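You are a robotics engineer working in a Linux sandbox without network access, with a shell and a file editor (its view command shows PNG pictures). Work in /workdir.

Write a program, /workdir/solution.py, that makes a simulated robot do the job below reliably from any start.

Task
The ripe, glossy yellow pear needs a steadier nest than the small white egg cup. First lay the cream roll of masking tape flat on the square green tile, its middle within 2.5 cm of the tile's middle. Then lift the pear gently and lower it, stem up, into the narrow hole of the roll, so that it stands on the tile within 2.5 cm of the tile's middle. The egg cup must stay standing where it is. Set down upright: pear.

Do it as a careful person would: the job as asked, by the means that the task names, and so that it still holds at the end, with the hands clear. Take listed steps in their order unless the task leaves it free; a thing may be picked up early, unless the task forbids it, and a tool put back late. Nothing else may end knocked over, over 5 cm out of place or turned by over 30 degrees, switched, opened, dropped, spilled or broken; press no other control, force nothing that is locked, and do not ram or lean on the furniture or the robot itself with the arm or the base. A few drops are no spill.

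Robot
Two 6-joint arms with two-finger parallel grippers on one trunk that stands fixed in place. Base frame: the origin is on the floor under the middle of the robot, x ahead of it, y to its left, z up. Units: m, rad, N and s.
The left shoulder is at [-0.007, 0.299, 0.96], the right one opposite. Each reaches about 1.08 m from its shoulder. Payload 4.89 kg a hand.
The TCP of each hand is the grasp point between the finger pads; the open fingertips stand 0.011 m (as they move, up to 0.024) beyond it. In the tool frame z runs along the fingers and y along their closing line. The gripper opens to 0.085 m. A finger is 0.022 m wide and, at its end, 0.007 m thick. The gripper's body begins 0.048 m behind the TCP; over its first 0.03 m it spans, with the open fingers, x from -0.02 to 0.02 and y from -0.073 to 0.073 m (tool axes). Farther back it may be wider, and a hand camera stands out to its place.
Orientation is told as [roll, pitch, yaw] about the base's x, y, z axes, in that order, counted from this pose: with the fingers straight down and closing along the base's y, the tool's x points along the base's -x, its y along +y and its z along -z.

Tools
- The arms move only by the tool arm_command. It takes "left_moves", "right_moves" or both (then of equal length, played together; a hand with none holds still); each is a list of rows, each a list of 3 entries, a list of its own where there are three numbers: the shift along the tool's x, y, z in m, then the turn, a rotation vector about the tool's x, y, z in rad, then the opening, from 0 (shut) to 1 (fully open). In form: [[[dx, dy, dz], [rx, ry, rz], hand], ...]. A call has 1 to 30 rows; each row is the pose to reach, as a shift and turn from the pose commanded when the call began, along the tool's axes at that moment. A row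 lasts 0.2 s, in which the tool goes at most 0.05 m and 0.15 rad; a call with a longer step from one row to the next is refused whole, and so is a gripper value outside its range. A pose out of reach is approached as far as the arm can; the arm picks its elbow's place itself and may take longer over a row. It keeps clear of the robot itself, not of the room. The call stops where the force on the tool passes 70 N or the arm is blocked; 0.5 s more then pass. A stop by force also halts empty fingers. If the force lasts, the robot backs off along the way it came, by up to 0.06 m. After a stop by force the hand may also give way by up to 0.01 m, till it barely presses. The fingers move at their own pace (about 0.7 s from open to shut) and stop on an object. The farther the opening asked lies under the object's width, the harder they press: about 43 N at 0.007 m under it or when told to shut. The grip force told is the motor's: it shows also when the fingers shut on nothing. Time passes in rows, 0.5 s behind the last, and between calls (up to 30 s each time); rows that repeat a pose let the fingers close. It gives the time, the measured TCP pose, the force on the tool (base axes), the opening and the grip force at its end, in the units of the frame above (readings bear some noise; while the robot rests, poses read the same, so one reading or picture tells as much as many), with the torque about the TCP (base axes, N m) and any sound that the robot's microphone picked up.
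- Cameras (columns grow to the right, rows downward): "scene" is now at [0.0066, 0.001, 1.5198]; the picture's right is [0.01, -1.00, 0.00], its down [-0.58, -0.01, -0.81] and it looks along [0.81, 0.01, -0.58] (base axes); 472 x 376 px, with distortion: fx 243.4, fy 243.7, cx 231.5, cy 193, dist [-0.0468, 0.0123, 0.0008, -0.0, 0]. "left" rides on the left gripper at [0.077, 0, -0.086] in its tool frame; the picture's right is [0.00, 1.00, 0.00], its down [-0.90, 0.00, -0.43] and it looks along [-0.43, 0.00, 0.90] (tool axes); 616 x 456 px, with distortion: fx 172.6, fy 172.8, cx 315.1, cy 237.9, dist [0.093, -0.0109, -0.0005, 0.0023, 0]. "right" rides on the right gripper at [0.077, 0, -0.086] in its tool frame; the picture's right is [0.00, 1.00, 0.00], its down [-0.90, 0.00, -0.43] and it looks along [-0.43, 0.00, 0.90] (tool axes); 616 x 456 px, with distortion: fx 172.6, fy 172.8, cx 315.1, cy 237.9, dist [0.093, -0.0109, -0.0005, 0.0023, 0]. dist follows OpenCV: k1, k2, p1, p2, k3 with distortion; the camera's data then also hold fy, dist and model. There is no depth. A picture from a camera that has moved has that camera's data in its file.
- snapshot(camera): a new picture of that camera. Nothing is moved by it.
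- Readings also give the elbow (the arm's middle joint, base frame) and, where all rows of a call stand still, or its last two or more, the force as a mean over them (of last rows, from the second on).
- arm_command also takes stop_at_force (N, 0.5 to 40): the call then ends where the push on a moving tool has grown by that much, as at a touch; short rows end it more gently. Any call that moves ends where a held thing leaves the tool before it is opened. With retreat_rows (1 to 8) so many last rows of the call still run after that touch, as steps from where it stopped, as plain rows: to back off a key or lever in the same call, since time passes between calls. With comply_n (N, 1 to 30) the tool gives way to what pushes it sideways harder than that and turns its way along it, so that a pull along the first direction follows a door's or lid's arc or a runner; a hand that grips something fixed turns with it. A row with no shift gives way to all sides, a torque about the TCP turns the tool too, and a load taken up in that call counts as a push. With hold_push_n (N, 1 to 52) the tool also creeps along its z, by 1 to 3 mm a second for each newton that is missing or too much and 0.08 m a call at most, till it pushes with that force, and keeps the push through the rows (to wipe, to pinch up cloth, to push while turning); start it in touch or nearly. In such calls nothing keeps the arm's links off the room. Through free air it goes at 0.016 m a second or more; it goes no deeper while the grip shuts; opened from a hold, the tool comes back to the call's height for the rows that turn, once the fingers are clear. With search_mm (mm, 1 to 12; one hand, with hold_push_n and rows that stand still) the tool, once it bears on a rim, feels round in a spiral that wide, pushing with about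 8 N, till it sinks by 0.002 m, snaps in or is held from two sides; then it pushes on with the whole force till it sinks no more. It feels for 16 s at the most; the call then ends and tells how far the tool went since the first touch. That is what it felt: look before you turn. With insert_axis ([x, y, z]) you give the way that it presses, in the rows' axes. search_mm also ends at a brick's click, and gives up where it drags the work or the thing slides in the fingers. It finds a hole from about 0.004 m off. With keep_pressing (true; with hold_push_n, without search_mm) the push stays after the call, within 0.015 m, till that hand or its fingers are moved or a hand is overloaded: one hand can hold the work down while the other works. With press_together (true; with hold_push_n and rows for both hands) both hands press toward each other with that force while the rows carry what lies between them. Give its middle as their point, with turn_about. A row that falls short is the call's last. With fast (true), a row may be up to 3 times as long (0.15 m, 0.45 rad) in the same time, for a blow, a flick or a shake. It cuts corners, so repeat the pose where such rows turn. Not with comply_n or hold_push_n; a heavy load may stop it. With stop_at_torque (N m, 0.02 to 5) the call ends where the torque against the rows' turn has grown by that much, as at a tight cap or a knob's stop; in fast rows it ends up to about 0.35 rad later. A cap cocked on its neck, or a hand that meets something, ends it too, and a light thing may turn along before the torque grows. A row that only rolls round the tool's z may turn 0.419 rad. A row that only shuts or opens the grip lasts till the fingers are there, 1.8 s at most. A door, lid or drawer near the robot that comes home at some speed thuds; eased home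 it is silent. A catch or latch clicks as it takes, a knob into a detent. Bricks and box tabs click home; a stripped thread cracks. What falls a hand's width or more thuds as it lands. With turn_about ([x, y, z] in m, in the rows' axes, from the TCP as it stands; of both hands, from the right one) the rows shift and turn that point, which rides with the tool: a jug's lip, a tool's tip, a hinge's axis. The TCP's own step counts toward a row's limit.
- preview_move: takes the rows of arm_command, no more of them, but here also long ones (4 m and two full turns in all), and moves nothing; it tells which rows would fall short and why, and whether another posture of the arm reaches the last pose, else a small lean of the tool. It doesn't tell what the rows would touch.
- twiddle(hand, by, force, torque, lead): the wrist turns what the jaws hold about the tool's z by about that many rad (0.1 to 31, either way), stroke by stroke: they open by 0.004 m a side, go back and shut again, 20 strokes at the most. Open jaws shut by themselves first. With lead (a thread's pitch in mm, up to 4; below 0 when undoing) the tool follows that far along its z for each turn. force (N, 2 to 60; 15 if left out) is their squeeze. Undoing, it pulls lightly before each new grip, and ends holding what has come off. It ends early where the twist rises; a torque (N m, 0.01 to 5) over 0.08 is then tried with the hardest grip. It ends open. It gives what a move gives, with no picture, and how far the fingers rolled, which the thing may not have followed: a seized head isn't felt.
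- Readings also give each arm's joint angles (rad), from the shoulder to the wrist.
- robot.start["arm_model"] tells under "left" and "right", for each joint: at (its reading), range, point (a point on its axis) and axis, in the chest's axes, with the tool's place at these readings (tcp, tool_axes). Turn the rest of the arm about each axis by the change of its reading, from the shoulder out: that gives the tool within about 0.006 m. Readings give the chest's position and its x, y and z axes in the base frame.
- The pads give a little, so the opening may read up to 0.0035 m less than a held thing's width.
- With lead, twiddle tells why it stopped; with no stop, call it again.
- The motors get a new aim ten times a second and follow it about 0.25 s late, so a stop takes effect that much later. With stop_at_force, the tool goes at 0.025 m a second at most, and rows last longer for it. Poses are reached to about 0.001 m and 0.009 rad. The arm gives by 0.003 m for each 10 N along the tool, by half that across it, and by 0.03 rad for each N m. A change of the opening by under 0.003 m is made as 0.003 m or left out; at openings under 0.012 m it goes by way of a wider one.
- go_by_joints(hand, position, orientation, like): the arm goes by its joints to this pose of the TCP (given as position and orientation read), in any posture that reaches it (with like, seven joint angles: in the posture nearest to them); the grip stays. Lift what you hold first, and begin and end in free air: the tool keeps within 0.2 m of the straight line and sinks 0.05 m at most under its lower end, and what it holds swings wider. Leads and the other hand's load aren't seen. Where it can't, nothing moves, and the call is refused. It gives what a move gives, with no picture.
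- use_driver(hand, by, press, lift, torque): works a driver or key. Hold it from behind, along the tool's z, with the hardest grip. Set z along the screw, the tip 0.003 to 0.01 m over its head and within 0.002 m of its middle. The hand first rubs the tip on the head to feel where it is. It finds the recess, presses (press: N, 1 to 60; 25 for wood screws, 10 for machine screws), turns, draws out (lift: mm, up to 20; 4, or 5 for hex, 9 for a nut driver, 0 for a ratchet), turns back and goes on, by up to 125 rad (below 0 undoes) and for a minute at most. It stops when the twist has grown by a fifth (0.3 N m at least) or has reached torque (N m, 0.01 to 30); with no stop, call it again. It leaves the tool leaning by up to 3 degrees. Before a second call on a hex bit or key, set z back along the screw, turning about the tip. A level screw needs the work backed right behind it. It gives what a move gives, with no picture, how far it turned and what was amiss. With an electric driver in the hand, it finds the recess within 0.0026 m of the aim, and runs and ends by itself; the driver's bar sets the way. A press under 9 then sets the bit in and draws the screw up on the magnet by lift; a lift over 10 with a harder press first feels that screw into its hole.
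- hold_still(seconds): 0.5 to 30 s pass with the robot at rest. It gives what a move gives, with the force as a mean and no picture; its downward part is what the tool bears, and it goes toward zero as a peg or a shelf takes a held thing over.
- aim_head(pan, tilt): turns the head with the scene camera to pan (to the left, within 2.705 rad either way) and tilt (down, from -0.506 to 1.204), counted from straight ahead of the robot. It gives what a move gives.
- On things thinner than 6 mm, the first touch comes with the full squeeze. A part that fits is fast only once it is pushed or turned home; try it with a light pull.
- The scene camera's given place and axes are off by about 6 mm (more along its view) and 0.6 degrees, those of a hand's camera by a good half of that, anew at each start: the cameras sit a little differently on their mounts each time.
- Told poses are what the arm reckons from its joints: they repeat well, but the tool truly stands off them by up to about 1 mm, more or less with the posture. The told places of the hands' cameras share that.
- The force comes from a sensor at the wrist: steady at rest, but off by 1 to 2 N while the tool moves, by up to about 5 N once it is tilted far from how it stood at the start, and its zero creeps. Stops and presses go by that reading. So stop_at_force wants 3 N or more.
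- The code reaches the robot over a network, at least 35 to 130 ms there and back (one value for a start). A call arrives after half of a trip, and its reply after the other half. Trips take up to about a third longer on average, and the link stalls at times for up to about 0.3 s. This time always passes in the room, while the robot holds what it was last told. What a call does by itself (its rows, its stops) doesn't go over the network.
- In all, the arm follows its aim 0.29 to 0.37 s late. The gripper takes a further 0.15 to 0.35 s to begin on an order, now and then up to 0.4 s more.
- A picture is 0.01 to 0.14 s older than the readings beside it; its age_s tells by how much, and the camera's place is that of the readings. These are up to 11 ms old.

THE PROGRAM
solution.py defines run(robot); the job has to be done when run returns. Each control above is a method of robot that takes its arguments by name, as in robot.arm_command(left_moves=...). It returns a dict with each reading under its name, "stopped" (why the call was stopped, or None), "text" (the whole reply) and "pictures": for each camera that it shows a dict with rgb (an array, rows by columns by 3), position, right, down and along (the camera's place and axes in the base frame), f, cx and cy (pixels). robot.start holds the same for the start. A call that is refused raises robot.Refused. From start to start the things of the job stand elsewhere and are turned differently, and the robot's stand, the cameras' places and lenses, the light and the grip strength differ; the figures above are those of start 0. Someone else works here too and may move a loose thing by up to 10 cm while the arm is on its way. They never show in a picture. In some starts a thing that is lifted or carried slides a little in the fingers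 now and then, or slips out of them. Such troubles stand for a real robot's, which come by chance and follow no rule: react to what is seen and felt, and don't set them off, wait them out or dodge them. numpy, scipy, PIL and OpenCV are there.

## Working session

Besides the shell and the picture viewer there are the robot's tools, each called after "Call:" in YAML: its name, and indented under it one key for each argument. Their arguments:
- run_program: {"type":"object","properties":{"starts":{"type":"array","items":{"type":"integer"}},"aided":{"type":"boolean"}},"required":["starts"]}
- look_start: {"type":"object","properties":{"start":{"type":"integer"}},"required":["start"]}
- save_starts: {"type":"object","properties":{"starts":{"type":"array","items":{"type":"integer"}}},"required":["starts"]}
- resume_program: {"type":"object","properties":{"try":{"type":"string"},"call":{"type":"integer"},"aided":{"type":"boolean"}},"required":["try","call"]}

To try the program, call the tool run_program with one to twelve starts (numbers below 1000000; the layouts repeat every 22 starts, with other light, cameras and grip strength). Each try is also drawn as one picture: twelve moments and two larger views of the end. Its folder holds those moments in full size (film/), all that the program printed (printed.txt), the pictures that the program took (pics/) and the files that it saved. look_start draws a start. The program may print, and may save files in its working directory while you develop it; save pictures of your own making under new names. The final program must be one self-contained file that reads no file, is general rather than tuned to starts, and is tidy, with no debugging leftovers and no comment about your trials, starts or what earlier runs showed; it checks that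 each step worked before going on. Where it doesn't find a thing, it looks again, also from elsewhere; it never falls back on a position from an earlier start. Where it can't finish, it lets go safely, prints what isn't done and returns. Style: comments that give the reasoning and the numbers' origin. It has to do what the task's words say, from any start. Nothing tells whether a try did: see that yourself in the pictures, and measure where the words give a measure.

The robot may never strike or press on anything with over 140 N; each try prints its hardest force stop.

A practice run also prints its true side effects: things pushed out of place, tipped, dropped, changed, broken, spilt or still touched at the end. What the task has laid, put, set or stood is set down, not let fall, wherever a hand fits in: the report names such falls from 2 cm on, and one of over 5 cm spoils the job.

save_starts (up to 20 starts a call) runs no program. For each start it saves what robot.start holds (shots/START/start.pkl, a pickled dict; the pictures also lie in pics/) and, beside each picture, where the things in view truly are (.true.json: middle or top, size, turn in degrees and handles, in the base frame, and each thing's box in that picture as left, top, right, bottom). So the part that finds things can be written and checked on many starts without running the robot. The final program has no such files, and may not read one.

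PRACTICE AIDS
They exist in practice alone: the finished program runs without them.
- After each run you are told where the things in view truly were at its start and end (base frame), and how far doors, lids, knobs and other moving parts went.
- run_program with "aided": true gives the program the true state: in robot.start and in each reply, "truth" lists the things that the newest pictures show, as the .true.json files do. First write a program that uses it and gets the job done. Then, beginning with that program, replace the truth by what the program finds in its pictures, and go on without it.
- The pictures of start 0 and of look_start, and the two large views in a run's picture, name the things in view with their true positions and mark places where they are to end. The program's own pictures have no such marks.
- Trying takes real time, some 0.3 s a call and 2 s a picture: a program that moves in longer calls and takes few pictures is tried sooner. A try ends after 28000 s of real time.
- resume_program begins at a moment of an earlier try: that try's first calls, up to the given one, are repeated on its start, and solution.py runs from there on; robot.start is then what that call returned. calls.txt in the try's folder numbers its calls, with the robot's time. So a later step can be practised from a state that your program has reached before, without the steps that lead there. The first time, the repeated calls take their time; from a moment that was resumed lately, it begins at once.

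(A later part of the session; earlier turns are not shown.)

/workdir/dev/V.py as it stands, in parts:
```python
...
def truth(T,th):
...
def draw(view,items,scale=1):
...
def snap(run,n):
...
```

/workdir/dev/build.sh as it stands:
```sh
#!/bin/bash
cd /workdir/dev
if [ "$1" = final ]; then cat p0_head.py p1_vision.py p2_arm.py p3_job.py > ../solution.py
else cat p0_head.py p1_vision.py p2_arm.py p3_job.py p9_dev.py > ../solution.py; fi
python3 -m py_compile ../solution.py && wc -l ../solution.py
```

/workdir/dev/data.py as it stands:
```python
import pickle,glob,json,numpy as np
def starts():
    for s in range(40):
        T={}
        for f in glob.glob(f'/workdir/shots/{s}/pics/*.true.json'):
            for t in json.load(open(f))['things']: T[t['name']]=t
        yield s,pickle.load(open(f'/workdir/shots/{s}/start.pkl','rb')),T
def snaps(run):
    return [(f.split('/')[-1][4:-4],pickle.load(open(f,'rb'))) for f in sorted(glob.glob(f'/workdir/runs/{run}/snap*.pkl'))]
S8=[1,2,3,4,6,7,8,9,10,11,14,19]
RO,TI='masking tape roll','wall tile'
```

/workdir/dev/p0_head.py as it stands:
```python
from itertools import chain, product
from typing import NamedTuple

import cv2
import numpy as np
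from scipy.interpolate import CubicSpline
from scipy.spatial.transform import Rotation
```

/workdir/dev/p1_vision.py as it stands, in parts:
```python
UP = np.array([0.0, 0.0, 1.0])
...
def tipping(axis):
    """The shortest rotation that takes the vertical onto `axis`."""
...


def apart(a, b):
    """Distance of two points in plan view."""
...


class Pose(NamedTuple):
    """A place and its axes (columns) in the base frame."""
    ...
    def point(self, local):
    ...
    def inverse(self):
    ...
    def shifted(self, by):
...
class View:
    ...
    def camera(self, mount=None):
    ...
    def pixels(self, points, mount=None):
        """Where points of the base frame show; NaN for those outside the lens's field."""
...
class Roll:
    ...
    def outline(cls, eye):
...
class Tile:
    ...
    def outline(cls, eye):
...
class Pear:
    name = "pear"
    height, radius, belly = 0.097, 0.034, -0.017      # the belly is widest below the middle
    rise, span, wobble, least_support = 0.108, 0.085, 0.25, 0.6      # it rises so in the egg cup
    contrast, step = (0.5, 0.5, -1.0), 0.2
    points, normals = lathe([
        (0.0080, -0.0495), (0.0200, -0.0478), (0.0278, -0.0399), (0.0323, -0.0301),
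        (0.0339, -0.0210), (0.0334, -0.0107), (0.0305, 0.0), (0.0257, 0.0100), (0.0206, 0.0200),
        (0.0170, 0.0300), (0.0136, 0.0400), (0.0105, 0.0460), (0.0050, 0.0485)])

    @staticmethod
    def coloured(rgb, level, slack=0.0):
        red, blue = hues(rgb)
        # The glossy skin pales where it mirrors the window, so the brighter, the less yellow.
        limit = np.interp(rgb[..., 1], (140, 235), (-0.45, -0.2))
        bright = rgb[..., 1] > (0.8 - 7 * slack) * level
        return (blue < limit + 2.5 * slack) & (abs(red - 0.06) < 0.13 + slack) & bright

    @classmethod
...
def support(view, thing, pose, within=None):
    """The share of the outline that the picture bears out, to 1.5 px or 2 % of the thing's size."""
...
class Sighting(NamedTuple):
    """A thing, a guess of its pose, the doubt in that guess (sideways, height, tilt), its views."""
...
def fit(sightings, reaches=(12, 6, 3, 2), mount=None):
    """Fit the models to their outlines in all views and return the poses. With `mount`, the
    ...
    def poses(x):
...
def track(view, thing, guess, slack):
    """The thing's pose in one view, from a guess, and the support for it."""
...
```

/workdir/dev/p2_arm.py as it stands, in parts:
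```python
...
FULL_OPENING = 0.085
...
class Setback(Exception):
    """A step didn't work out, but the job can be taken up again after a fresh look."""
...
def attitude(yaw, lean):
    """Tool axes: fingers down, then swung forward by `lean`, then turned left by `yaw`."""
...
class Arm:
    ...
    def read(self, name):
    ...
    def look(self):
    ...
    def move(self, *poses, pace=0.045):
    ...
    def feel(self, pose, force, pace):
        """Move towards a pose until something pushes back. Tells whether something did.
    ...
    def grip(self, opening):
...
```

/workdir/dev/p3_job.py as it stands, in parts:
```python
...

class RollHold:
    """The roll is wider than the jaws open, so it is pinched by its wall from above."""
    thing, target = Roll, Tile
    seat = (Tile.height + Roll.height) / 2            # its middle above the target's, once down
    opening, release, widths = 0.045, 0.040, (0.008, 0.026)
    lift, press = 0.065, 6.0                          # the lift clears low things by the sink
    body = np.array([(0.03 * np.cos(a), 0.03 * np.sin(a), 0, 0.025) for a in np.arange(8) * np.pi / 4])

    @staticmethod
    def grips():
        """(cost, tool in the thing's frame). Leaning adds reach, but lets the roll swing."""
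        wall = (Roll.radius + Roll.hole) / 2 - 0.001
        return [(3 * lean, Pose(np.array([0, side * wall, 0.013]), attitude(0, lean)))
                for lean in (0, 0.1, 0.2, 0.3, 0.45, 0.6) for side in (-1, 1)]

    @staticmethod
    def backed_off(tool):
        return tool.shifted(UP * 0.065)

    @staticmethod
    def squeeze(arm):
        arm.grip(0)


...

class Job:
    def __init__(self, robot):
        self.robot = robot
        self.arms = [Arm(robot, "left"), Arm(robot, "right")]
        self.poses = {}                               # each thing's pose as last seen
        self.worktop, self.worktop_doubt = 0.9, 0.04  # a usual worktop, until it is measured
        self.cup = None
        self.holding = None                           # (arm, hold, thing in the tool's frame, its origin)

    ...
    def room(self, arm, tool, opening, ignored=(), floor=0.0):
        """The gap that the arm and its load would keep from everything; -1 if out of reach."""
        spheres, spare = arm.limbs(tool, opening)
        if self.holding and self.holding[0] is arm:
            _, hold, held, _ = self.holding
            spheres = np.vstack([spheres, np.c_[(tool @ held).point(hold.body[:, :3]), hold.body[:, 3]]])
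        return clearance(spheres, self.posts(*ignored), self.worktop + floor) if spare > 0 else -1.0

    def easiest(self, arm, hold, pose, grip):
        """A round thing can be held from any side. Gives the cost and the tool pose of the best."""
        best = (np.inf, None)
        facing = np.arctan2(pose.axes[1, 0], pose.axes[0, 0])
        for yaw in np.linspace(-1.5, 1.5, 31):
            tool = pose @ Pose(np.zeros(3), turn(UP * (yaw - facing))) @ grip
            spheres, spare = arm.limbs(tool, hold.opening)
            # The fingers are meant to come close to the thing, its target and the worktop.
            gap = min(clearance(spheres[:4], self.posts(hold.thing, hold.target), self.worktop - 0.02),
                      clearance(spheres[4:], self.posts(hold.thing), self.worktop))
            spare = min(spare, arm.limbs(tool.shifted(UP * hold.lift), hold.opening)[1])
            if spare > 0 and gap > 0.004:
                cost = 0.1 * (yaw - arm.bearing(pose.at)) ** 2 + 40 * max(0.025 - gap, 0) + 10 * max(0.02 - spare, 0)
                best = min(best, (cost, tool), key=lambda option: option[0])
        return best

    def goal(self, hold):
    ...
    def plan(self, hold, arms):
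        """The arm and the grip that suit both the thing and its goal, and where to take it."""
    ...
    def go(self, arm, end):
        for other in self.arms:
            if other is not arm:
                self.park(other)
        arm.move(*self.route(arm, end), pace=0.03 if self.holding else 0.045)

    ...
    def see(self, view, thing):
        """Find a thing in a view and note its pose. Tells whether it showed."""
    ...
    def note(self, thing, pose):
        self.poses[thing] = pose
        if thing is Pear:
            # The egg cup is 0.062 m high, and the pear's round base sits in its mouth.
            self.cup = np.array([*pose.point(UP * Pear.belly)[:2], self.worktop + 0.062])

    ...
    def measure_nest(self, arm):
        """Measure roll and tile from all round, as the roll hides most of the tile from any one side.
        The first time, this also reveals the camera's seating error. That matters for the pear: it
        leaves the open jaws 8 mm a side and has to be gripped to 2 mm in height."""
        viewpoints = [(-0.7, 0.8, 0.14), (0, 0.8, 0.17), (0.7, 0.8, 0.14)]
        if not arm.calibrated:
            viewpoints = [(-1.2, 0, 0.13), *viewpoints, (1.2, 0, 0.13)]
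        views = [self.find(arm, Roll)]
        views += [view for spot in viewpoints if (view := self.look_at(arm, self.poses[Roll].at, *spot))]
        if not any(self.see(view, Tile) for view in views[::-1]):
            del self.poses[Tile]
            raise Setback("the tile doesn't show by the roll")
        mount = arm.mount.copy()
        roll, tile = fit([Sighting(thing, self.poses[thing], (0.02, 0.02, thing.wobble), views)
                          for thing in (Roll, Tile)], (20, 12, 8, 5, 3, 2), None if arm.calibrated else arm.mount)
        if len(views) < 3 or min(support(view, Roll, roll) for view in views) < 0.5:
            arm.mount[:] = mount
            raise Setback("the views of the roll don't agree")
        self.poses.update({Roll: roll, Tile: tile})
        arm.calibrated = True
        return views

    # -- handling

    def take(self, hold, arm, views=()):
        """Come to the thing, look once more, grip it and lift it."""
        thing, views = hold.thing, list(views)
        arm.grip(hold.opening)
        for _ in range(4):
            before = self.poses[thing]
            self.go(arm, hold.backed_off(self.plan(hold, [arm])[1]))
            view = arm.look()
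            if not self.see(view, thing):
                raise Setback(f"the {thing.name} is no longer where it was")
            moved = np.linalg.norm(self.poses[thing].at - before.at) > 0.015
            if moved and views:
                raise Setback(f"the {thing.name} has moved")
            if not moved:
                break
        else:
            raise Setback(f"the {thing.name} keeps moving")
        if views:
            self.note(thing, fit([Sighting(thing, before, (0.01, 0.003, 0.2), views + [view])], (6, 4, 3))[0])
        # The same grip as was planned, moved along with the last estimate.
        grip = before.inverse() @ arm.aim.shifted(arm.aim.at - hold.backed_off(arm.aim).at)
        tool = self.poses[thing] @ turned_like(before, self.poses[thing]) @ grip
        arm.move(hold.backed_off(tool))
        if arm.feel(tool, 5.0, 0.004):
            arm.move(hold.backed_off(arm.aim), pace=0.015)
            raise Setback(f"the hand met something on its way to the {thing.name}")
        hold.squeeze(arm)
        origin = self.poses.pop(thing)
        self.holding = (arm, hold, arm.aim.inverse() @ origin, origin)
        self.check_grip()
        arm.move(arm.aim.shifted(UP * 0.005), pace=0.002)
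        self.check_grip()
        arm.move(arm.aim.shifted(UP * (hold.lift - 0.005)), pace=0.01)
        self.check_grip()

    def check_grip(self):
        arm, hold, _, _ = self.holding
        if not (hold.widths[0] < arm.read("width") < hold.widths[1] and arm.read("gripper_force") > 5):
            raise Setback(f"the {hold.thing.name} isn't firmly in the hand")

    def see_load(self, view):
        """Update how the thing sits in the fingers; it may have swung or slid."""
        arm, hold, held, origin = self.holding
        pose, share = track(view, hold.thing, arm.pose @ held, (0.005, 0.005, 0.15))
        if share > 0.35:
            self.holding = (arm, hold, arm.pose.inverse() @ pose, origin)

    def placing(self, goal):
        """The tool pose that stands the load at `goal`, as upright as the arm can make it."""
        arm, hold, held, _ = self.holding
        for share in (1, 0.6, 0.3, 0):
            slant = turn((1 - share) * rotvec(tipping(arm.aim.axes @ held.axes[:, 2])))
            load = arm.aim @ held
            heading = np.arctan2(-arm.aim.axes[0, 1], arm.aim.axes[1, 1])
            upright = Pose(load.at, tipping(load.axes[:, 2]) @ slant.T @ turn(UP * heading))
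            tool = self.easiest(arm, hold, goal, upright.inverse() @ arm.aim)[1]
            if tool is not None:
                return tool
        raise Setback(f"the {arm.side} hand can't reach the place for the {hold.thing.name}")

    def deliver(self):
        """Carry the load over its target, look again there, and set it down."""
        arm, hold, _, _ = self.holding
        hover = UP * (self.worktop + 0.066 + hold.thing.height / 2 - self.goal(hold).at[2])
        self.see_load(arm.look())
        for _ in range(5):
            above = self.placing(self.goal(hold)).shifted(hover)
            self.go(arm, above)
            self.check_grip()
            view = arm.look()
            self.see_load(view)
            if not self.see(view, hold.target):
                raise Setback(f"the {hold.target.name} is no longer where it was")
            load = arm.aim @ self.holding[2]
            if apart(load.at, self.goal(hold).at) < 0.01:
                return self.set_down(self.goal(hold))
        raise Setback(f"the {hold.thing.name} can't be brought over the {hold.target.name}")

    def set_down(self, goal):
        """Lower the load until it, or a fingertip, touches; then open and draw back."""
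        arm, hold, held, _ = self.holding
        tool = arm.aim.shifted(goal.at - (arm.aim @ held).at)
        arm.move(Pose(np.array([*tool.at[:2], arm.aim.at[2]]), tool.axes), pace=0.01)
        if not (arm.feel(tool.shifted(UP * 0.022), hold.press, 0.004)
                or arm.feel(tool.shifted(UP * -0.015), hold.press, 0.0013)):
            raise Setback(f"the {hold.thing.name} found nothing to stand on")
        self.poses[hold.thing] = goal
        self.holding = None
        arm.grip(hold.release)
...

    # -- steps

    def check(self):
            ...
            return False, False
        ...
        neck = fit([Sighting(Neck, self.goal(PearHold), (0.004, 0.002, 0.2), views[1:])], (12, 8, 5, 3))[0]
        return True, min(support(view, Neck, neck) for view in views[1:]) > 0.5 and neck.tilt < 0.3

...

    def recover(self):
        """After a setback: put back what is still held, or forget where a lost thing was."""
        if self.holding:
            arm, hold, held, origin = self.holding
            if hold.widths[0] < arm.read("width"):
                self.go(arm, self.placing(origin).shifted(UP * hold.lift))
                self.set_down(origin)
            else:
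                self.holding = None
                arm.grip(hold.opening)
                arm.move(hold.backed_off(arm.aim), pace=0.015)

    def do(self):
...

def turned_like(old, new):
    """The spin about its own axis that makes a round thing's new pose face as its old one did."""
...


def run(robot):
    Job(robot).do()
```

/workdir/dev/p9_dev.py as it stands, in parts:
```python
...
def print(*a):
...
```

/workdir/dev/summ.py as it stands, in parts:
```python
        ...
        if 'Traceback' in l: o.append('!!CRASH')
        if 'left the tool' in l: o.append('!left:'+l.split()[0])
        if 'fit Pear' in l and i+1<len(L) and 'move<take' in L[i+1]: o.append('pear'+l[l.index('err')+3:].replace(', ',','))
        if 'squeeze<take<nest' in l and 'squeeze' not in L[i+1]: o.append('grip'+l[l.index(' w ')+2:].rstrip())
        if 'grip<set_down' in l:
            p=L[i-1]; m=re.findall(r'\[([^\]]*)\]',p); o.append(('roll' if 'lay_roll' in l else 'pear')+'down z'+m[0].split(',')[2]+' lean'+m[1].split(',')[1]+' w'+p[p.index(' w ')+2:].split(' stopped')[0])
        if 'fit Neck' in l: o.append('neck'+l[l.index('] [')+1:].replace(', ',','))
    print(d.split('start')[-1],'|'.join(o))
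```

```bash
cd /workdir/dev; python3 - <<'E'
s=open('p1_vision.py').read()
s=s.replace("contrast, step = (0.5, 0.5, -1.0), 0.2","contrast, step = (0.65, 0.65, -1.0), 0.2")
s=s.replace('''        return (blue < limit + 2.5 * slack) & (abs(red - 0.06) < 0.13 + slack) & bright
''','''        yellow = (blue < limit + 2.5 * slack) & (abs(red - 0.06) < 0.13 + slack) & bright
        # Pure glare passes at an edge only: in a patch it would join the pear to the white cup.
        return yellow | ((rgb[..., 1] > 225) & (slack > 0))
''')
open('p1_vision.py','w').write(s)

s=open('p3_job.py').read()
a=s.index('class RollHold:'); b=s.index('class Job:')
s=s[:a]+'''# A hold tells how one thing is handled. `seat` is the height of the thing's middle above its
# target's once it is down, `carry` that of its underside above the worktop on the way, and
# `widths` what the jaws may read with it between them. `body` covers it with spheres.

class RollHold:
    """The roll is wider than the jaws open, so it is pinched by its wall from above."""
    thing, target = Roll, Tile
    seat, carry = (Tile.height + Roll.height) / 2, 0.066     # clears low things by the sink
    opening, widths, press = 0.045, (0.008, 0.026), 6.0
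    body = np.array([(0.03 * np.cos(a), 0.03 * np.sin(a), 0, 0.025) for a in np.arange(8) * np.pi / 4])

    @staticmethod
    def grips():
        """(cost, tool in the thing's frame). Leaning adds reach, but lets the roll swing."""
        wall = (Roll.radius + Roll.hole) / 2 - 0.001
        return [(3 * lean, Pose(np.array([0, side * wall, 0.016]), attitude(0, lean)))
                for lean in (0, 0.1, 0.2, 0.3, 0.45, 0.6) for side in (-1, 1)]

    @staticmethod
    def backed_off(tool):
        return tool.shifted(UP * 0.065)

    @staticmethod
    def squeeze(arm):
        arm.grip(0)

    @staticmethod
    def release(arm):
        arm.grip(0.04)


class PearHold:
    """The pear is taken at a slant, as the palm has no room for its neck. The smooth, tapering
    neck gives no hold, so the pads' lowest corners reach just past the widest part of the belly."""
    thing, target = Pear, Roll
    seat, carry = (Pear.height - Roll.height) / 2, 0.080     # 2 cm over the rims of cup and roll
    opening, widths, press = FULL_OPENING, (0.052, 0.072), 3.5
    body = np.array([(0, 0, Pear.belly, Pear.radius), (0, 0, 0.035, 0.018)])

    @staticmethod
    def grips():
        corner = np.array([0.011, 0, 0.018])        # of a pad at the pear's width, in tool axes
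        return [(2 * abs(lean - 0.75), Pose(UP * -0.023 - attitude(0, lean) @ corner, attitude(0, lean)))
                for lean in (0.75, 0.85, 0.95, 1.05)]

    @staticmethod
    def backed_off(tool):
        return tool.shifted(-0.075 * tool.axes[:, 2])

    @staticmethod
    def squeeze(arm):
        """Close to a light hold, far short of shut. Pear and pads give 6 mm under it, and the
        jaws hunt if asked for an opening within that give, so the first step goes past it.
        Each further one is the smallest that the jaws make, and adds up to 12 N."""
        arm.grip(0.074)
        for opening in np.arange(0.0565, 0.046, -0.0032):
            arm.grip(opening)
            if arm.read("gripper_force") > 15:
                break

    @staticmethod
    def release(arm):
        """The fingers don't fit into the hole beside the pear. With their tips on the rim they
        ease off, so that it slides the last of the way down between the pads."""
        held = arm.read("width")
        for opening in (held + 0.0025, held + 0.0057, 0.079):
            arm.grip(opening)


@dataclass
class Load:
    """A thing in a hand: its pose in the tool's frame, and where it was taken from. So close to
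    the camera the model's fit is a little off; `skew` takes that out."""
    arm: Arm
    hold: type
    held: Pose
    skew: Pose
    origin: Pose

    @property
    def pose(self):
        return self.arm.aim @ self.held

    @property
    def gripped(self):
        low, high = self.hold.widths
        return low < self.arm.read("width") < high and self.arm.read("gripper_force") > 4

    def update(self, view):
        """See how the thing sits in the fingers now; it may have swung or slid."""
        seen, share = track(view, self.hold.thing, self.pose @ self.skew.inverse(), CLOSE_DOUBT)
        if share > 0.4:
            self.held = self.arm.aim.inverse() @ seen @ self.skew


CLOSE_DOUBT = (0.005, 0.005, 0.12)


'''+s[b:]
s=s.replace("        self.holding = None                           # (arm, hold, thing in the tool's frame, its origin)","        self.load = None")
s=s.replace('''        if self.holding and self.holding[0] is arm:
            _, hold, held, _ = self.holding
            spheres = np.vstack([spheres, np.c_[(tool @ held).point(hold.body[:, :3]), hold.body[:, 3]]])
''','''        if self.load and self.load.arm is arm:
            body = self.load.hold.body
            spheres = np.vstack([spheres, np.c_[(tool @ self.load.held).point(body[:, :3]), body[:, 3]]])
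''')
s=s.replace("        facing = np.arctan2(pose.axes[1, 0], pose.axes[0, 0])\n","        facing = np.arctan2(-grip.axes[0, 1], grip.axes[1, 1])\n")
s=s.replace("tool.shifted(UP * hold.lift), hold.opening)[1])","tool.shifted(UP * 0.04), hold.opening)[1])")
s=s.replace("pace=0.03 if self.holding else 0.045","pace=0.03 if self.load else 0.045")
s=s.replace('''        self.poses[thing] = pose
        if thing is Pear:''','''        self.poses[thing] = pose if thing is Tile else Pose(pose.at, tipping(pose.axes[:, 2]))
        if thing is Pear:''')
s=s.replace("        self.poses.update({Roll: roll, Tile: tile})\n        arm.calibrated","        self.note(Roll, roll)\n        self.note(Tile, tile)\n        arm.calibrated")
a=s.index('    # -- handling'); b=s.index('    # -- steps')
s=s[:a]+'''    # -- handling

    def line_up(self, hold, arm, views):
        """Hover before the thing until it is seen where the hand expects it. Gives the grip's pose."""
        thing = hold.thing
        for _ in range(4):
            before, tool = self.poses[thing], self.plan(hold, [arm])[1]
            self.go(arm, hold.backed_off(tool))
            view = arm.look()
            if not self.see(view, thing):
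                raise Setback(f"the {thing.name} is no longer where it was")
            if np.linalg.norm(self.poses[thing].at - before.at) < 0.015:
                if views:
                    self.note(thing, fit([Sighting(thing, before, (0.01, 0.003, 0.2), views + [view])], (6, 4, 3))[0])
                return self.poses[thing] @ before.inverse() @ tool
            if views:
                break
        raise Setback(f"the {thing.name} has moved")

    def take(self, hold, arm, views=()):
        """Come to the thing, see that it is between the fingers, grip it and lift it."""
        thing = hold.thing
        arm.grip(hold.opening)
        tool = self.line_up(hold, arm, views)
        arm.move(hold.backed_off(tool))
        touched = arm.feel(tool, 5.0, 0.004)
        origin = self.poses[thing]
        seen, share = track(arm.look(), thing, origin, CLOSE_DOUBT)
        if touched or share < 0.4 or np.linalg.norm(seen.at - origin.at) > 0.015:
            arm.move(hold.backed_off(arm.aim), pace=0.015)
            raise Setback(f"the {thing.name} isn't clear between the fingers")
        self.load = Load(arm, hold, arm.aim.inverse() @ origin, seen.inverse() @ origin, origin)
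        del self.poses[thing]
        hold.squeeze(arm)
        # The first 5 mm show whether the grip holds, while the thing can only settle back.
        for rise, pace in ((0.005, 0.002), (self.headroom() - 0.005, 0.01)):
            self.check_grip()
            arm.move(arm.aim.shifted(UP * max(rise, 0)), pace=pace)
        self.check_grip()

    def headroom(self):
        """How far the load has to rise to its carrying height."""
        hold = self.load.hold
        return self.worktop + hold.carry + hold.thing.height / 2 - self.load.pose.at[2]

    def check_grip(self):
        if not self.load.gripped:
            raise Setback(f"the {self.load.hold.thing.name} isn't firmly in the hand")

    def hover(self, goal):
        """Carry the load to above `goal`, and turn it as upright as the arm's reach allows."""
        arm, hold, pose = self.load.arm, self.load.hold, self.load.pose
        rise = max(self.worktop + hold.carry + hold.thing.height / 2 - goal.at[2], 0.02)
        for share in (1, 0.6, 0.3, 0):
            taken_for_upright = Pose(pose.at, tipping(share * pose.axes[:, 2] + (1 - share) * UP))
            tool = self.easiest(arm, hold, goal, taken_for_upright.inverse() @ arm.aim)[1]
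            if tool is not None:
                self.go(arm, tool.shifted(UP * rise))
                return self.check_grip()
        raise Setback(f"the {arm.side} hand can't reach the place for the {hold.thing.name}")

    def deliver(self):
        """Carry the load over its target, look again there, and set it down."""
        arm, hold = self.load.arm, self.load.hold
        self.load.update(arm.look())
        for _ in range(4):
            self.hover(self.goal(hold))
            view = arm.look()
            self.load.update(view)
            if not self.see(view, hold.target):
                raise Setback(f"the {hold.target.name} is no longer where it was")
            if apart(self.load.pose.at, self.goal(hold).at) < 0.01:
                return self.set_down(self.goal(hold))
        raise Setback(f"the {hold.thing.name} can't be brought over the {hold.target.name}")

    def set_down(self, goal):
        """Lower the load until it, or a fingertip, touches; then open and draw back."""
        arm, hold = self.load.arm, self.load.hold
        # It is the widest part that has to meet the hole, or to be centred on the tile.
        widest = (0, 0, hold.body[0, 2])
        shift = goal.point(widest) - self.load.pose.point(widest)
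        tool = arm.aim.shifted(shift)
        arm.move(arm.aim.shifted(shift * (1, 1, 0)), pace=0.01)
        if not (arm.feel(tool.shifted(UP * 0.028), hold.press, 0.003)
                or arm.feel(tool.shifted(UP * -0.015), hold.press, 0.0015)):
            raise Setback(f"the {hold.thing.name} found nothing to stand on")
        self.check_grip()
        self.poses[hold.thing], self.load = goal, None
        hold.release(arm)
        arm.move(hold.backed_off(arm.aim), pace=0.015)

'''+s[b:]
s=s.replace("return True, min(support(view, Neck, neck) for view in views[1:]) > 0.5 and neck.tilt < 0.3","return True, np.mean([support(view, Neck, neck) for view in views[1:]]) > 0.45 and neck.tilt < 0.3")
a=s.index('    def recover('); b=s.index('    def do(')
s=s[:a]+'''    def recover(self):
        """After a setback: put back what is still held, or free a hand that has lost its load."""
        if self.load and self.load.gripped:
            self.hover(self.load.origin)
            self.set_down(self.load.origin)
        elif self.load:
            arm, hold, self.load = self.load.arm, self.load.hold, None
            arm.grip(hold.opening)
            arm.move(hold.backed_off(arm.aim), pace=0.015)

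'''+s[b:]
a=s.index('def turned_like'); b=s.index('def run(')
s=s[:a]+s[b:]
open('p3_job.py','w').write(s)
s=open('p0_head.py').read(); open('p0_head.py','w').write('from dataclasses import dataclass\n'+s)
s=open('summ.py').read()
s=s.replace("        if 'fit Neck'","        if 'look<deliver<nest' in l:\n            f=[x for x in L[i+1:i+5] if 'fit Pear' in x]\n            if f: o.append('h'+f[0][f[0].index('tilt')+4:])\n        if 'fit Neck'")
s=s.replace("if 'grip<set_down' in l:","if 'release<set_down' in l and 'release' not in L[i-1]:").replace("if 'left the tool' in l:","if 'left the tool' in l and 'PRINT' not in l:")
s=s.replace("o.append(('roll' if 'lay_roll' in l else 'pear')+'down z'+m[0].split(',')[2]+' lean'+m[1].split(',')[1]+' w'+p[p.index(' w ')+2:].split(' stopped')[0])","o.append('dn'+m[0].split(',')[2]+p[p.index(' w ')+2:].split(' stopped')[0])")
open('summ.py','w').write(s)
E
./build.sh
```

```text
1048 ../solution.py
```

Call:
run_program:
  starts: [0,1,3,5,11,13]
  aided: true

```text
start 0: the program ran to its end; ended at 137 s after 74 calls; force stops 0; side effects: none; picture: runs/013_start0/film.png
truly, at the start (base frame, m): masking tape roll middle [0.696, 0.225, 0.947], turned 0.0 degrees; wall tile middle [0.698, -0.194, 0.924], turned 167.0 degrees; pear middle [0.816, -0.199, 1.028], turned -46.0 degrees; egg cup middle [0.82, -0.203, 0.951], turned -47.0 degrees
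truly, at the end (base frame, m): masking tape roll middle [0.694, -0.197, 0.953], turned 29.0 degrees; wall tile middle [0.698, -0.194, 0.924], turned 167.0 degrees; pear middle [0.695, -0.198, 0.98], turned -72.0 degrees; egg cup middle [0.82, -0.202, 0.951], turned -46.0 degrees
truly, parts that move: tap spout turns from -45 (shut) to 50 (open) degrees: 0 at the start, 0 to 0 on the way, 0 at the end; tap lever turns from 0 (shut) to 28 (open) degrees: -0 at the start, -0 to -0 on the way, -0 at the end; upper sink drawer slides from 0 (shut) to 380 (open) mm: 0 at the start, 0 to 0 on the way, 0 at the end
Done

start 1: the program ran to its end; ended at 238 s after 136 calls; force stops 0; side effects: none; picture: runs/013_start1/film.png
truly, at the start (base frame, m): masking tape roll middle [0.646, 0.225, 0.947], turned 0.0 degrees; wall tile middle [0.812, -0.168, 0.924], turned 111.0 degrees; pear middle [1.028, -0.194, 1.028], turned 11.0 degrees; egg cup middle [1.033, -0.193, 0.951], turned 11.0 degrees
truly, at the end (base frame, m): masking tape roll middle [0.801, -0.162, 0.953], turned -1.0 degrees; wall tile middle [0.812, -0.168, 0.924], turned 111.0 degrees; pear middle [0.805, -0.161, 0.98], turned 8.0 degrees; egg cup middle [1.033, -0.192, 0.951], turned 11.0 degrees
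truly, parts that move: tap spout turns from -45 (shut) to 50 (open) degrees: 0 at the start, 0 to 0 on the way, 0 at the end; upper sink drawer slides from 0 (shut) to 380 (open) mm: 0 at the start, 0 to 0 on the way, 0 at the end; tap lever turns from 0 (shut) to 28 (open) degrees: -0 at the start, -0 to -0 on the way, -0 at the end
Setback: the views of the pear don't agree.
Setback: the views of the pear don't agree.
Setback: the views of the pear don't agree.

start 3: the program ran to its end; ended at 145 s after 74 calls; force stops 0; side effects: pear was let fall 2 cm into its place; picture: runs/013_start3/film.png
truly, at the start (base frame, m): masking tape roll middle [0.646, 0.325, 0.947], turned 0.0 degrees; wall tile middle [0.673, -0.03, 0.924], turned 54.0 degrees; pear middle [0.945, -0.27, 1.028], turned 58.0 degrees; egg cup middle [0.948, -0.266, 0.951], turned 57.0 degrees; steel scourer middle [0.734, 0.22, 0.942]
truly, at the end (base frame, m): masking tape roll middle [0.669, -0.031, 0.953], turned -36.0 degrees; wall tile middle [0.673, -0.03, 0.924], turned 54.0 degrees; pear middle [0.666, -0.031, 0.977], turned 54.0 degrees; egg cup middle [0.948, -0.266, 0.951], turned 57.0 degrees
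truly, parts that move: tap spout turns from -45 (shut) to 50 (open) degrees: 0 at the start, 0 to 0 on the way, 0 at the end; tap lever turns from 0 (shut) to 28 (open) degrees: -0 at the start, -0 to -0 on the way, -0 at the end; upper sink drawer slides from 0 (shut) to 380 (open) mm: 0 at the start, 0 to 0 on the way, 0 at the end
Done

start 5: the program ran to its end; ended at 136 s after 74 calls; force stops 0; side effects: none; picture: runs/013_start5/film.png
truly, at the start (base frame, m): masking tape roll middle [0.646, 0.225, 0.947], turned 0.0 degrees; wall tile middle [0.68, -0.139, 0.924], turned 124.0 degrees; pear middle [0.829, -0.318, 1.028], turned 77.0 degrees; egg cup middle [0.83, -0.313, 0.951], turned 76.0 degrees; steel scourer middle [0.734, 0.12, 0.942]
truly, at the end (base frame, m): masking tape roll middle [0.678, -0.14, 0.953], turned -48.0 degrees; wall tile middle [0.68, -0.139, 0.924], turned 124.0 degrees; pear middle [0.676, -0.14, 0.977], turned 130.0 degrees; egg cup middle [0.831, -0.313, 0.951], turned 77.0 degrees
truly, parts that move: tap spout turns from -45 (shut) to 50 (open) degrees: 0 at the start, 0 to 0 on the way, 0 at the end; tap lever turns from 0 (shut) to 28 (open) degrees: -0 at the start, -0 to -0 on the way, -0 at the end; upper sink drawer slides from 0 (shut) to 380 (open) mm: 0 at the start, 0 to 0 on the way, 0 at the end
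Done

start 11: the program ran to its end; ended at 191 s after 108 calls; force stops 0; side effects: pear was let fall 2 cm into its place; picture: runs/013_start11/film.png
truly, at the start (base frame, m): masking tape roll middle [0.696, 0.275, 0.947], turned 0.0 degrees; wall tile middle [0.821, -0.098, 0.924], turned -10.0 degrees; pear middle [0.902, -0.203, 1.028], turned 178.0 degrees; egg cup middle [0.897, -0.203, 0.951], turned 178.0 degrees
truly, at the end (base frame, m): masking tape roll middle [0.817, -0.098, 0.953], turned 0.0 degrees; wall tile middle [0.821, -0.098, 0.924], turned -10.0 degrees; pear middle [0.816, -0.097, 0.978], turned -164.0 degrees; egg cup middle [0.897, -0.202, 0.951], turned 178.0 degrees
truly, parts that move: tap spout turns from -45 (shut) to 50 (open) degrees: 0 at the start, 0 to 0 on the way, 0 at the end; tap lever turns from 0 (shut) to 28 (open) degrees: -0 at the start, -0 to -0 on the way, -0 at the end; upper sink drawer slides from 0 (shut) to 380 (open) mm: 0 at the start, 0 to 0 on the way, 0 at the end
Done

start 13: the program ran to its end; ended at 218 s after 127 calls; force stops 0; side effects: none; picture: runs/013_start13/film.png
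truly, at the start (base frame, m): masking tape roll middle [0.646, 0.275, 0.947], turned 0.0 degrees; wall tile middle [0.755, -0.156, 0.924], turned 177.0 degrees; pear middle [0.879, -0.413, 1.028], turned -32.0 degrees; egg cup middle [0.883, -0.416, 0.951], turned -33.0 degrees
truly, at the end (base frame, m): masking tape roll middle [0.749, -0.156, 0.953], turned 29.0 degrees; wall tile middle [0.755, -0.156, 0.924], turned 177.0 degrees; pear middle [0.757, -0.149, 0.979], turned -19.0 degrees; egg cup middle [0.884, -0.415, 0.951], turned -32.0 degrees
truly, parts that move: tap spout turns from -45 (shut) to 50 (open) degrees: 0 at the start, 0 to 0 on the way, 0 at the end; tap lever turns from 0 (shut) to 28 (open) degrees: -0 at the start, -0 to -0 on the way, -0 at the end; upper sink drawer slides from 0 (shut) to 380 (open) mm: 0 at the start, 0 to 0 on the way, 0 at the end; kettle lid turns from 0 (shut) to 82 (open) degrees: -0 at the start, -0 to -0 on the way, -0 at the end
Setback: the views of the pear don't agree.
Setback: the views of the pear don't agree.
Setback: the views of the pear don't agree.
```

```bash
cd /workdir; python3 dev/summ.py 013 | cut -c1-290; for s in 1 13 3; do echo "--- $s"; sed -n '/look<take<nest/,/fit Neck/p' runs/013_start$s/log.txt | grep -v 'measure_nest\|confirmed\|Tile' | tail -24 | sed 's/<nest_pear//; s/<deliver//' | cut -c1-128 | grep -v 'move<take\|snap' ; done
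```

```text
0 dn 0.971 0.0144 42.6|pear [-0.4,0.6,1.6] tilt 11:7|grip 0.062 23.3|h 16:7|h 8:14|dn 1.001 0.062 22.9|neck [1.0,1.0,1.0] err [-1.7,1.7,1.9] tilt 15:17
1 dn 0.968 0.0161 31.9|pear [-1.2,0.3,0.4] tilt 12:7|grip 0.0619 18.3|h 4:9|h 25:22|dn 0.996 0.0619 18.0|neck [0.39,0.52,0.33] err [-2.0,-4.5,-5.2] tilt 19:23|!Setback: the views of the pear don't agree.|neck [0.91,0.9,0.55] err [1.1,-0.5,-0.9] tilt 18:23|!Setback: the views of the pear do
3 dn 0.965 0.0152 21.8|pear [1.2,-2.3,0.7] tilt 11:7|grip 0.0616 18.4|h 18:8|h 36:5|dn 0.998 0.0616 18.7|neck [0.88,0.85,0.92] err [0.6,-2.9,0.5] tilt 3:0
5 dn 0.979 0.0141 39.4|pear [1.0,-0.6,-0.1] tilt 11:7|grip 0.0612 17.8|h 14:7|h 3:1|dn 0.998 0.0605 15.2|neck [1.0,1.0,0.87] err [1.1,0.0,-0.2] tilt 4:0
11 dn 0.977 0.0133 40.0|pear [-0.5,1.9,-0.2] tilt 14:7|grip 0.0612 22.9|h 8:7|h 7:13|dn 1.015 0.0612 22.8|neck [0.27,0.47,0.34] err [-7.8,-9.5,-8.5] tilt 35:39|pear [0.5,1.6,0.4] tilt 46:39|grip 0.0615 22.2|h 26:39|h 14:8|dn 0.998 0.0615 22.1|neck [1.0,0.99,0.97] err [1.0,2.2,-0.5] tilt 10
13 dn 0.968 0.0125 33.0|pear [-2.3,0.5,-0.3] tilt 11:7|grip 0.0592 18.2|h 13:9|h 19:27|dn 0.999 0.0592 18.4|neck [0.93,0.98,0.9] err [-2.4,0.0,0.5] tilt 39:41|!Setback: the views of the pear don't agree.|!Setback: the views of the pear don't agree.|!Setback: the views of the pear don't agr
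--- 1
51 t92 R grip<squeeze<take n1 [1.022, -0.194, 1.025] [0.14, -0.93, -0.01] F [0.8, -0.4, 0.8] w 0.0744 0.1 
52 t94 R grip<squeeze<take n1 [1.022, -0.194, 1.025] [0.14, -0.94, -0.01] F [0.9, -0.9, 0.5] w 0.0619 18.3 
      truth pear [1.028, -0.193, 1.046] 9
      fit Pear [1.038, -0.189, 1.045] [0.73] err [10.1, 3.5, -1.1] tilt 4:9
56 t100 R move<go<hover n12 [0.804, -0.168, 1.054] [-0.08, -0.44, 0.23] F [0.8, -0.2, -1.1] w 0.0619 18.5 
      truth pear [0.81, -0.166, 1.053] 22
      fit Pear [0.818, -0.163, 1.046] [0.84] err [8.2, 3.4, -7.0] tilt 25:22
      detect Roll ([0.81, -0.166, 0.953], 0.73) err [-0.1, 0.7, 0.4] tilt 1:0
58 t102 R move<set_down n1 [0.803, -0.167, 1.053] [-0.08, -0.44, 0.23] F [1.0, 0.1, -1.4] w 0.0619 17.8 
59 t105 R feel<set_down n15 [0.803, -0.167, 1.011] [-0.08, -0.44, 0.23] F [1.3, 0.8, -0.9] w 0.0619 18.3 
60 t108 R feel<set_down n29 [0.803, -0.167, 0.996] [-0.08, -0.44, 0.23] F [0.7, 0.0, -1.4] w 0.0619 18.0 stopped in row 13 (righ
61 t110 R grip<release<set_down n1 [0.803, -0.167, 0.996] [-0.08, -0.44, 0.23] F [0.9, 0.1, 0.8] w 0.0643 0.0 
62 t112 R grip<release<set_down n1 [0.803, -0.167, 0.996] [-0.08, -0.44, 0.23] F [0.5, 0.3, 0.3] w 0.0676 0.1 
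63 t113 R grip<release<set_down n1 [0.803, -0.167, 0.996] [-0.08, -0.44, 0.23] F [0.9, 0.2, 0.7] w 0.0796 0.0 
64 t116 R move<set_down n8 [0.772, -0.169, 1.064] [-0.08, -0.44, 0.23] F [0.2, -0.1, 0.0] w 0.0796 0.1 
      truth masking tape roll [0.801, -0.162, 0.953] 0
      truth pear [0.805, -0.161, 0.98] 23
      detect Roll ([0.801, -0.16, 0.952], 0.91) err [-0.2, 1.5, -0.8] tilt 1:0
      fit Roll [0.801, -0.161, 0.953] [0.9, 0.78, 0.82, 0.83] err [-0.2, 1.3, -0.5] tilt 0:0
      fit Neck [0.803, -0.166, 0.975] [0.39, 0.52, 0.33] err [-2.0, -4.5, -5.2] tilt 19:23
--- 13
53 t99 R grip<squeeze<take n1 [0.872, -0.411, 1.024] [0.01, -0.94, -0.2] F [0.0, 0.1, -1.1] w 0.0612 14.8 
54 t100 R grip<squeeze<take n1 [0.872, -0.411, 1.024] [0.01, -0.94, -0.21] F [0.2, -0.3, -1.5] w 0.0592 18.2 
      truth pear [0.879, -0.412, 1.048] 9
      fit Pear [0.888, -0.414, 1.045] [0.74] err [9.5, -1.6, -2.6] tilt 13:9
58 t107 R move<go<hover n15 [0.745, -0.156, 1.055] [-0.06, -0.32, 0.22] F [0.9, -0.7, -2.3] w 0.0592 18.3 
      truth pear [0.752, -0.154, 1.054] 27
      fit Pear [0.758, -0.153, 1.046] [0.88] err [5.8, 1.5, -7.8] tilt 19:27
      detect Roll ([0.753, -0.156, 0.953], 0.71) err [-1.1, 0.4, 0.4] tilt 1:0
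60 t108 R move<set_down n1 [0.745, -0.156, 1.055] [-0.06, -0.32, 0.22] F [0.7, -0.6, -2.4] w 0.0592 18.1 
61 t111 R feel<set_down n14 [0.747, -0.156, 1.014] [-0.06, -0.32, 0.22] F [0.2, 0.0, -1.8] w 0.0592 17.8 
62 t114 R feel<set_down n29 [0.746, -0.156, 0.999] [-0.06, -0.32, 0.22] F [0.4, -0.5, -2.1] w 0.0592 18.4 stopped in row 12 (rig
63 t116 R grip<release<set_down n1 [0.746, -0.156, 1.0] [-0.06, -0.32, 0.22] F [0.1, -0.5, -0.1] w 0.0615 0.1 
64 t117 R grip<release<set_down n1 [0.746, -0.156, 1.0] [-0.06, -0.32, 0.22] F [0.2, -0.4, -0.6] w 0.0655 0.1 
65 t118 R grip<release<set_down n1 [0.746, -0.156, 1.0] [-0.06, -0.32, 0.22] F [0.2, -0.4, -0.3] w 0.0795 0.2 
66 t121 R move<set_down n8 [0.723, -0.156, 1.071] [-0.06, -0.32, 0.22] F [0.1, -0.1, -0.9] w 0.0795 0.0 
      truth masking tape roll [0.749, -0.156, 0.953] 0
      truth pear [0.757, -0.149, 0.979] 41
      detect Roll ([0.748, -0.156, 0.953], 0.9) err [-1.4, 0.4, -0.0] tilt 2:0
      fit Roll [0.748, -0.155, 0.952] [0.9, 0.79, 0.82, 0.78] err [-0.9, 0.5, -0.9] tilt 0:0
      fit Neck [0.755, -0.149, 0.979] [0.93, 0.98, 0.9] err [-2.4, 0.0, 0.5] tilt 39:41
--- 3
52 t102 R grip<squeeze<take n1 [0.942, -0.274, 1.026] [0.23, -0.86, 0.23] F [-1.0, -1.5, 0.6] w 0.0739 0.2 
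53 t104 R grip<squeeze<take n1 [0.942, -0.274, 1.027] [0.24, -0.86, 0.23] F [-2.0, -1.4, 3.1] w 0.0616 18.4 
      truth pear [0.946, -0.27, 1.047] 8
      fit Pear [0.957, -0.264, 1.043] [0.5] err [11.2, 5.7, -3.6] tilt 18:8
57 t112 R move<go<hover n19 [0.664, -0.031, 1.051] [0.01, -0.71, 0.39] F [-0.4, -0.5, -1.7] w 0.0616 19.0 
      truth pear [0.667, -0.028, 1.051] 5
      fit Pear [0.679, -0.022, 1.045] [0.62] err [12.1, 6.0, -5.8] tilt 36:5
      detect Roll ([0.672, -0.029, 0.953], 0.82) err [0.7, -0.1, 0.4] tilt 1:0
59 t113 R move<set_down n1 [0.664, -0.032, 1.052] [0.01, -0.71, 0.39] F [-0.2, -0.7, -1.6] w 0.0616 18.8 
60 t117 R feel<set_down n15 [0.664, -0.032, 1.008] [0.01, -0.71, 0.39] F [-0.6, -1.0, -1.3] w 0.0616 18.9 
61 t120 R feel<set_down n29 [0.664, -0.032, 0.998] [0.01, -0.71, 0.39] F [-0.7, -0.9, -0.8] w 0.0616 18.7 stopped in row 9 (righ
62 t121 R grip<release<set_down n1 [0.664, -0.032, 0.999] [0.01, -0.71, 0.39] F [-1.0, -0.8, 0.8] w 0.064 0.1 
63 t123 R grip<release<set_down n1 [0.664, -0.032, 0.999] [0.01, -0.71, 0.39] F [-0.9, -0.8, 0.8] w 0.068 0.1 
64 t124 R grip<release<set_down n1 [0.664, -0.032, 0.999] [0.01, -0.71, 0.39] F [-1.0, -1.0, 1.0] w 0.0792 0.1 
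65 t127 R move<set_down n8 [0.618, -0.052, 1.055] [0.01, -0.71, 0.39] F [-0.5, -0.6, 0.2] w 0.0792 0.0 
      truth masking tape roll [0.669, -0.031, 0.953] 0
      truth pear [0.666, -0.031, 0.977] 0
      detect Roll ([0.669, -0.031, 0.953], 1.0) err [0.3, 0.5, -0.0] tilt 1:0
      fit Roll [0.67, -0.031, 0.953] [1.0, 0.82, 0.85, 0.78] err [0.6, 0.2, -0.2] tilt 0:0
      fit Neck [0.667, -0.034, 0.977] [0.88, 0.85, 0.92] err [0.6, -2.9, 0.5] tilt 3:0
```

```bash
cd /workdir; sed -n 60,64p runs/013_start3/calls.txt | cut -c1-150; cat > solution.py <<'E'
def run(robot):
    w=robot.start['right_width']
    for d in (0.0034,0.0066,0.017):
        for k in range(2):
            r=robot.arm_command(right_moves=[[[0,0,0],[0,0,0],(w+d)/0.085]])
            print(round(w+d,4),r['t'],r['right_width'],r['right_gripper_force'],r['right_wrist_force'][2],(r['stopped'] or '')[:60])
    robot.arm_command(right_moves=[[[0,0,-0.015*i],[0,0,0],(w+d)/0.085] for i in range(1,6)])
E
```

```text
60 116.9 s arm_command
61 119.5 s arm_command
62 121.2 s arm_command
63 122.9 s arm_command
64 124.4 s arm_command
```

Call:
resume_program:
  try: "013_start3"
  call: 61

```text
start 3: the program ran to its end; ended at 129 s after 7 calls; force stops 0; side effects: pear was let fall 2 cm into its place; picture: runs/014_start3/film.png
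truly, at the start (base frame, m): masking tape roll middle [0.646, 0.325, 0.947], turned 0.0 degrees; wall tile middle [0.673, -0.03, 0.924], turned 54.0 degrees; pear middle [0.945, -0.27, 1.028], turned 58.0 degrees; egg cup middle [0.948, -0.266, 0.951], turned 57.0 degrees; steel scourer middle [0.734, 0.22, 0.942]
truly, at the end (base frame, m): masking tape roll middle [0.669, -0.031, 0.953], turned -36.0 degrees; wall tile middle [0.673, -0.03, 0.924], turned 54.0 degrees; pear middle [0.666, -0.031, 0.977], turned 54.0 degrees; egg cup middle [0.948, -0.266, 0.951], turned 57.0 degrees; steel scourer middle [0.734, 0.22, 0.942]; dish brush middle [0.873, 0.165, 0.894], turned -9.0 degrees
truly, parts that move: tap spout turns from -45 (shut) to 50 (open) degrees: 0 at the start, 0 to 0 on the way, 0 at the end; tap lever turns from 0 (shut) to 28 (open) degrees: -0 at the start, -0 to -0 on the way, -0 at the end; upper sink drawer slides from 0 (shut) to 380 (open) mm: 0 at the start, 0 to 0 on the way, 0 at the end
0.065 121.4 0.0652 0.1 0.9 
0.065 122.4 0.0652 0.0 0.7 
0.0682 124.1 0.068 0.0 0.8 
0.0682 125.1 0.068 0.1 0.8 
0.0786 126.5 0.0792 0.1 1.0 
0.0786 127.5 0.0792 0.0 0.7
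```

```bash
cd /workdir; cat > solution.py <<'E'
def run(robot):
    for w in (0.0597,0.0629,0.0661,0.0693):
        for k in range(3):
            r=robot.arm_command(right_moves=[[[0,0,0.0001*(-1)**k],[0,0,0],w/0.085]])
            print(round(w,4),r['t'],r['right_width'],r['right_gripper_force'],r['right_wrist_force'][2],(r['stopped'] or '')[:60])
    r=robot.arm_command(right_moves=[[[0,0,0],[0,0,0],0.93]])
    robot.arm_command(right_moves=[[[0,0,-0.015*i],[0,0,0],0.93] for i in range(1,6)])
E
```

```text
(no output)
```

Call:
resume_program:
  try: "013_start3"
  call: 61

```text
start 3: the program ran to its end; ended at 138 s after 14 calls; force stops 0; side effects: none; picture: runs/015_start3/film.png
truly, at the start (base frame, m): masking tape roll middle [0.646, 0.325, 0.947], turned 0.0 degrees; wall tile middle [0.673, -0.03, 0.924], turned 54.0 degrees; pear middle [0.945, -0.27, 1.028], turned 58.0 degrees; egg cup middle [0.948, -0.266, 0.951], turned 57.0 degrees; steel scourer middle [0.734, 0.22, 0.942]
truly, at the end (base frame, m): masking tape roll middle [0.666, -0.034, 0.953], turned -36.0 degrees; wall tile middle [0.673, -0.03, 0.924], turned 54.0 degrees; pear middle [0.664, -0.034, 0.977], turned 57.0 degrees; egg cup middle [0.948, -0.266, 0.951], turned 57.0 degrees; steel scourer middle [0.734, 0.22, 0.942]; dish brush middle [0.873, 0.165, 0.894], turned -9.0 degrees
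0.0597 121.2 0.0629 9.6 0.2 
0.0597 122.2 0.0629 9.9 0.1 
0.0597 123.2 0.0629 9.1 0.0 
0.0629 125.0 0.0636 0.2 0.7 
0.0629 126.0 0.0636 0.2 0.6 
0.0629 127.0 0.0636 0.0 0.7 
0.0661 128.7 0.0663 0.1 0.6 
0.0661 129.7 0.0663 0.0 1.0 
0.0661 130.7 0.0663 0.0 0.5 
0.0693 132.4 0.0695 0.0 0.8 
0.0693 133.4 0.0695 0.1 0.6 
0.0693 134.4 0.0695 0.0 0.6
```

```bash
cd /workdir/dev; python3 - <<'E'
from V import *
ims=[]
for run in ('013_start3','013_start13'):
    fs=sorted(glob.glob(f'/workdir/runs/{run}/snap*.pkl')); i=[i for i,f in enumerate(fs) if f.endswith('right_take.pkl')][0]
    row=[]
    for n in (i+1,i+2,i+3):
        v,T=snap(run,n)
        if n==i+1: t0=truth(T,Pear); rel=v.camera().inverse()@t0
        p=v.camera()@rel
        q,s=track(v,Pear,p,(.005,.005,.12))
        im=draw(v,[(Pear,p)],1)
        for x in v.pixels(q.point(Pear.outline(q.inverse().point(v.camera().at))[0])): cv2.circle(im,tuple(x.round().astype(int).tolist()),0,(0,255,0),-1)
        row.append(cv2.resize(im[170:456,170:460],None,fx=1.7,fy=1.7,interpolation=cv2.INTER_CUBIC))
    ims.append(np.hstack(row))
cv2.imwrite('a.jpg',np.vstack(ims))
E
```

```text
(no output)
```

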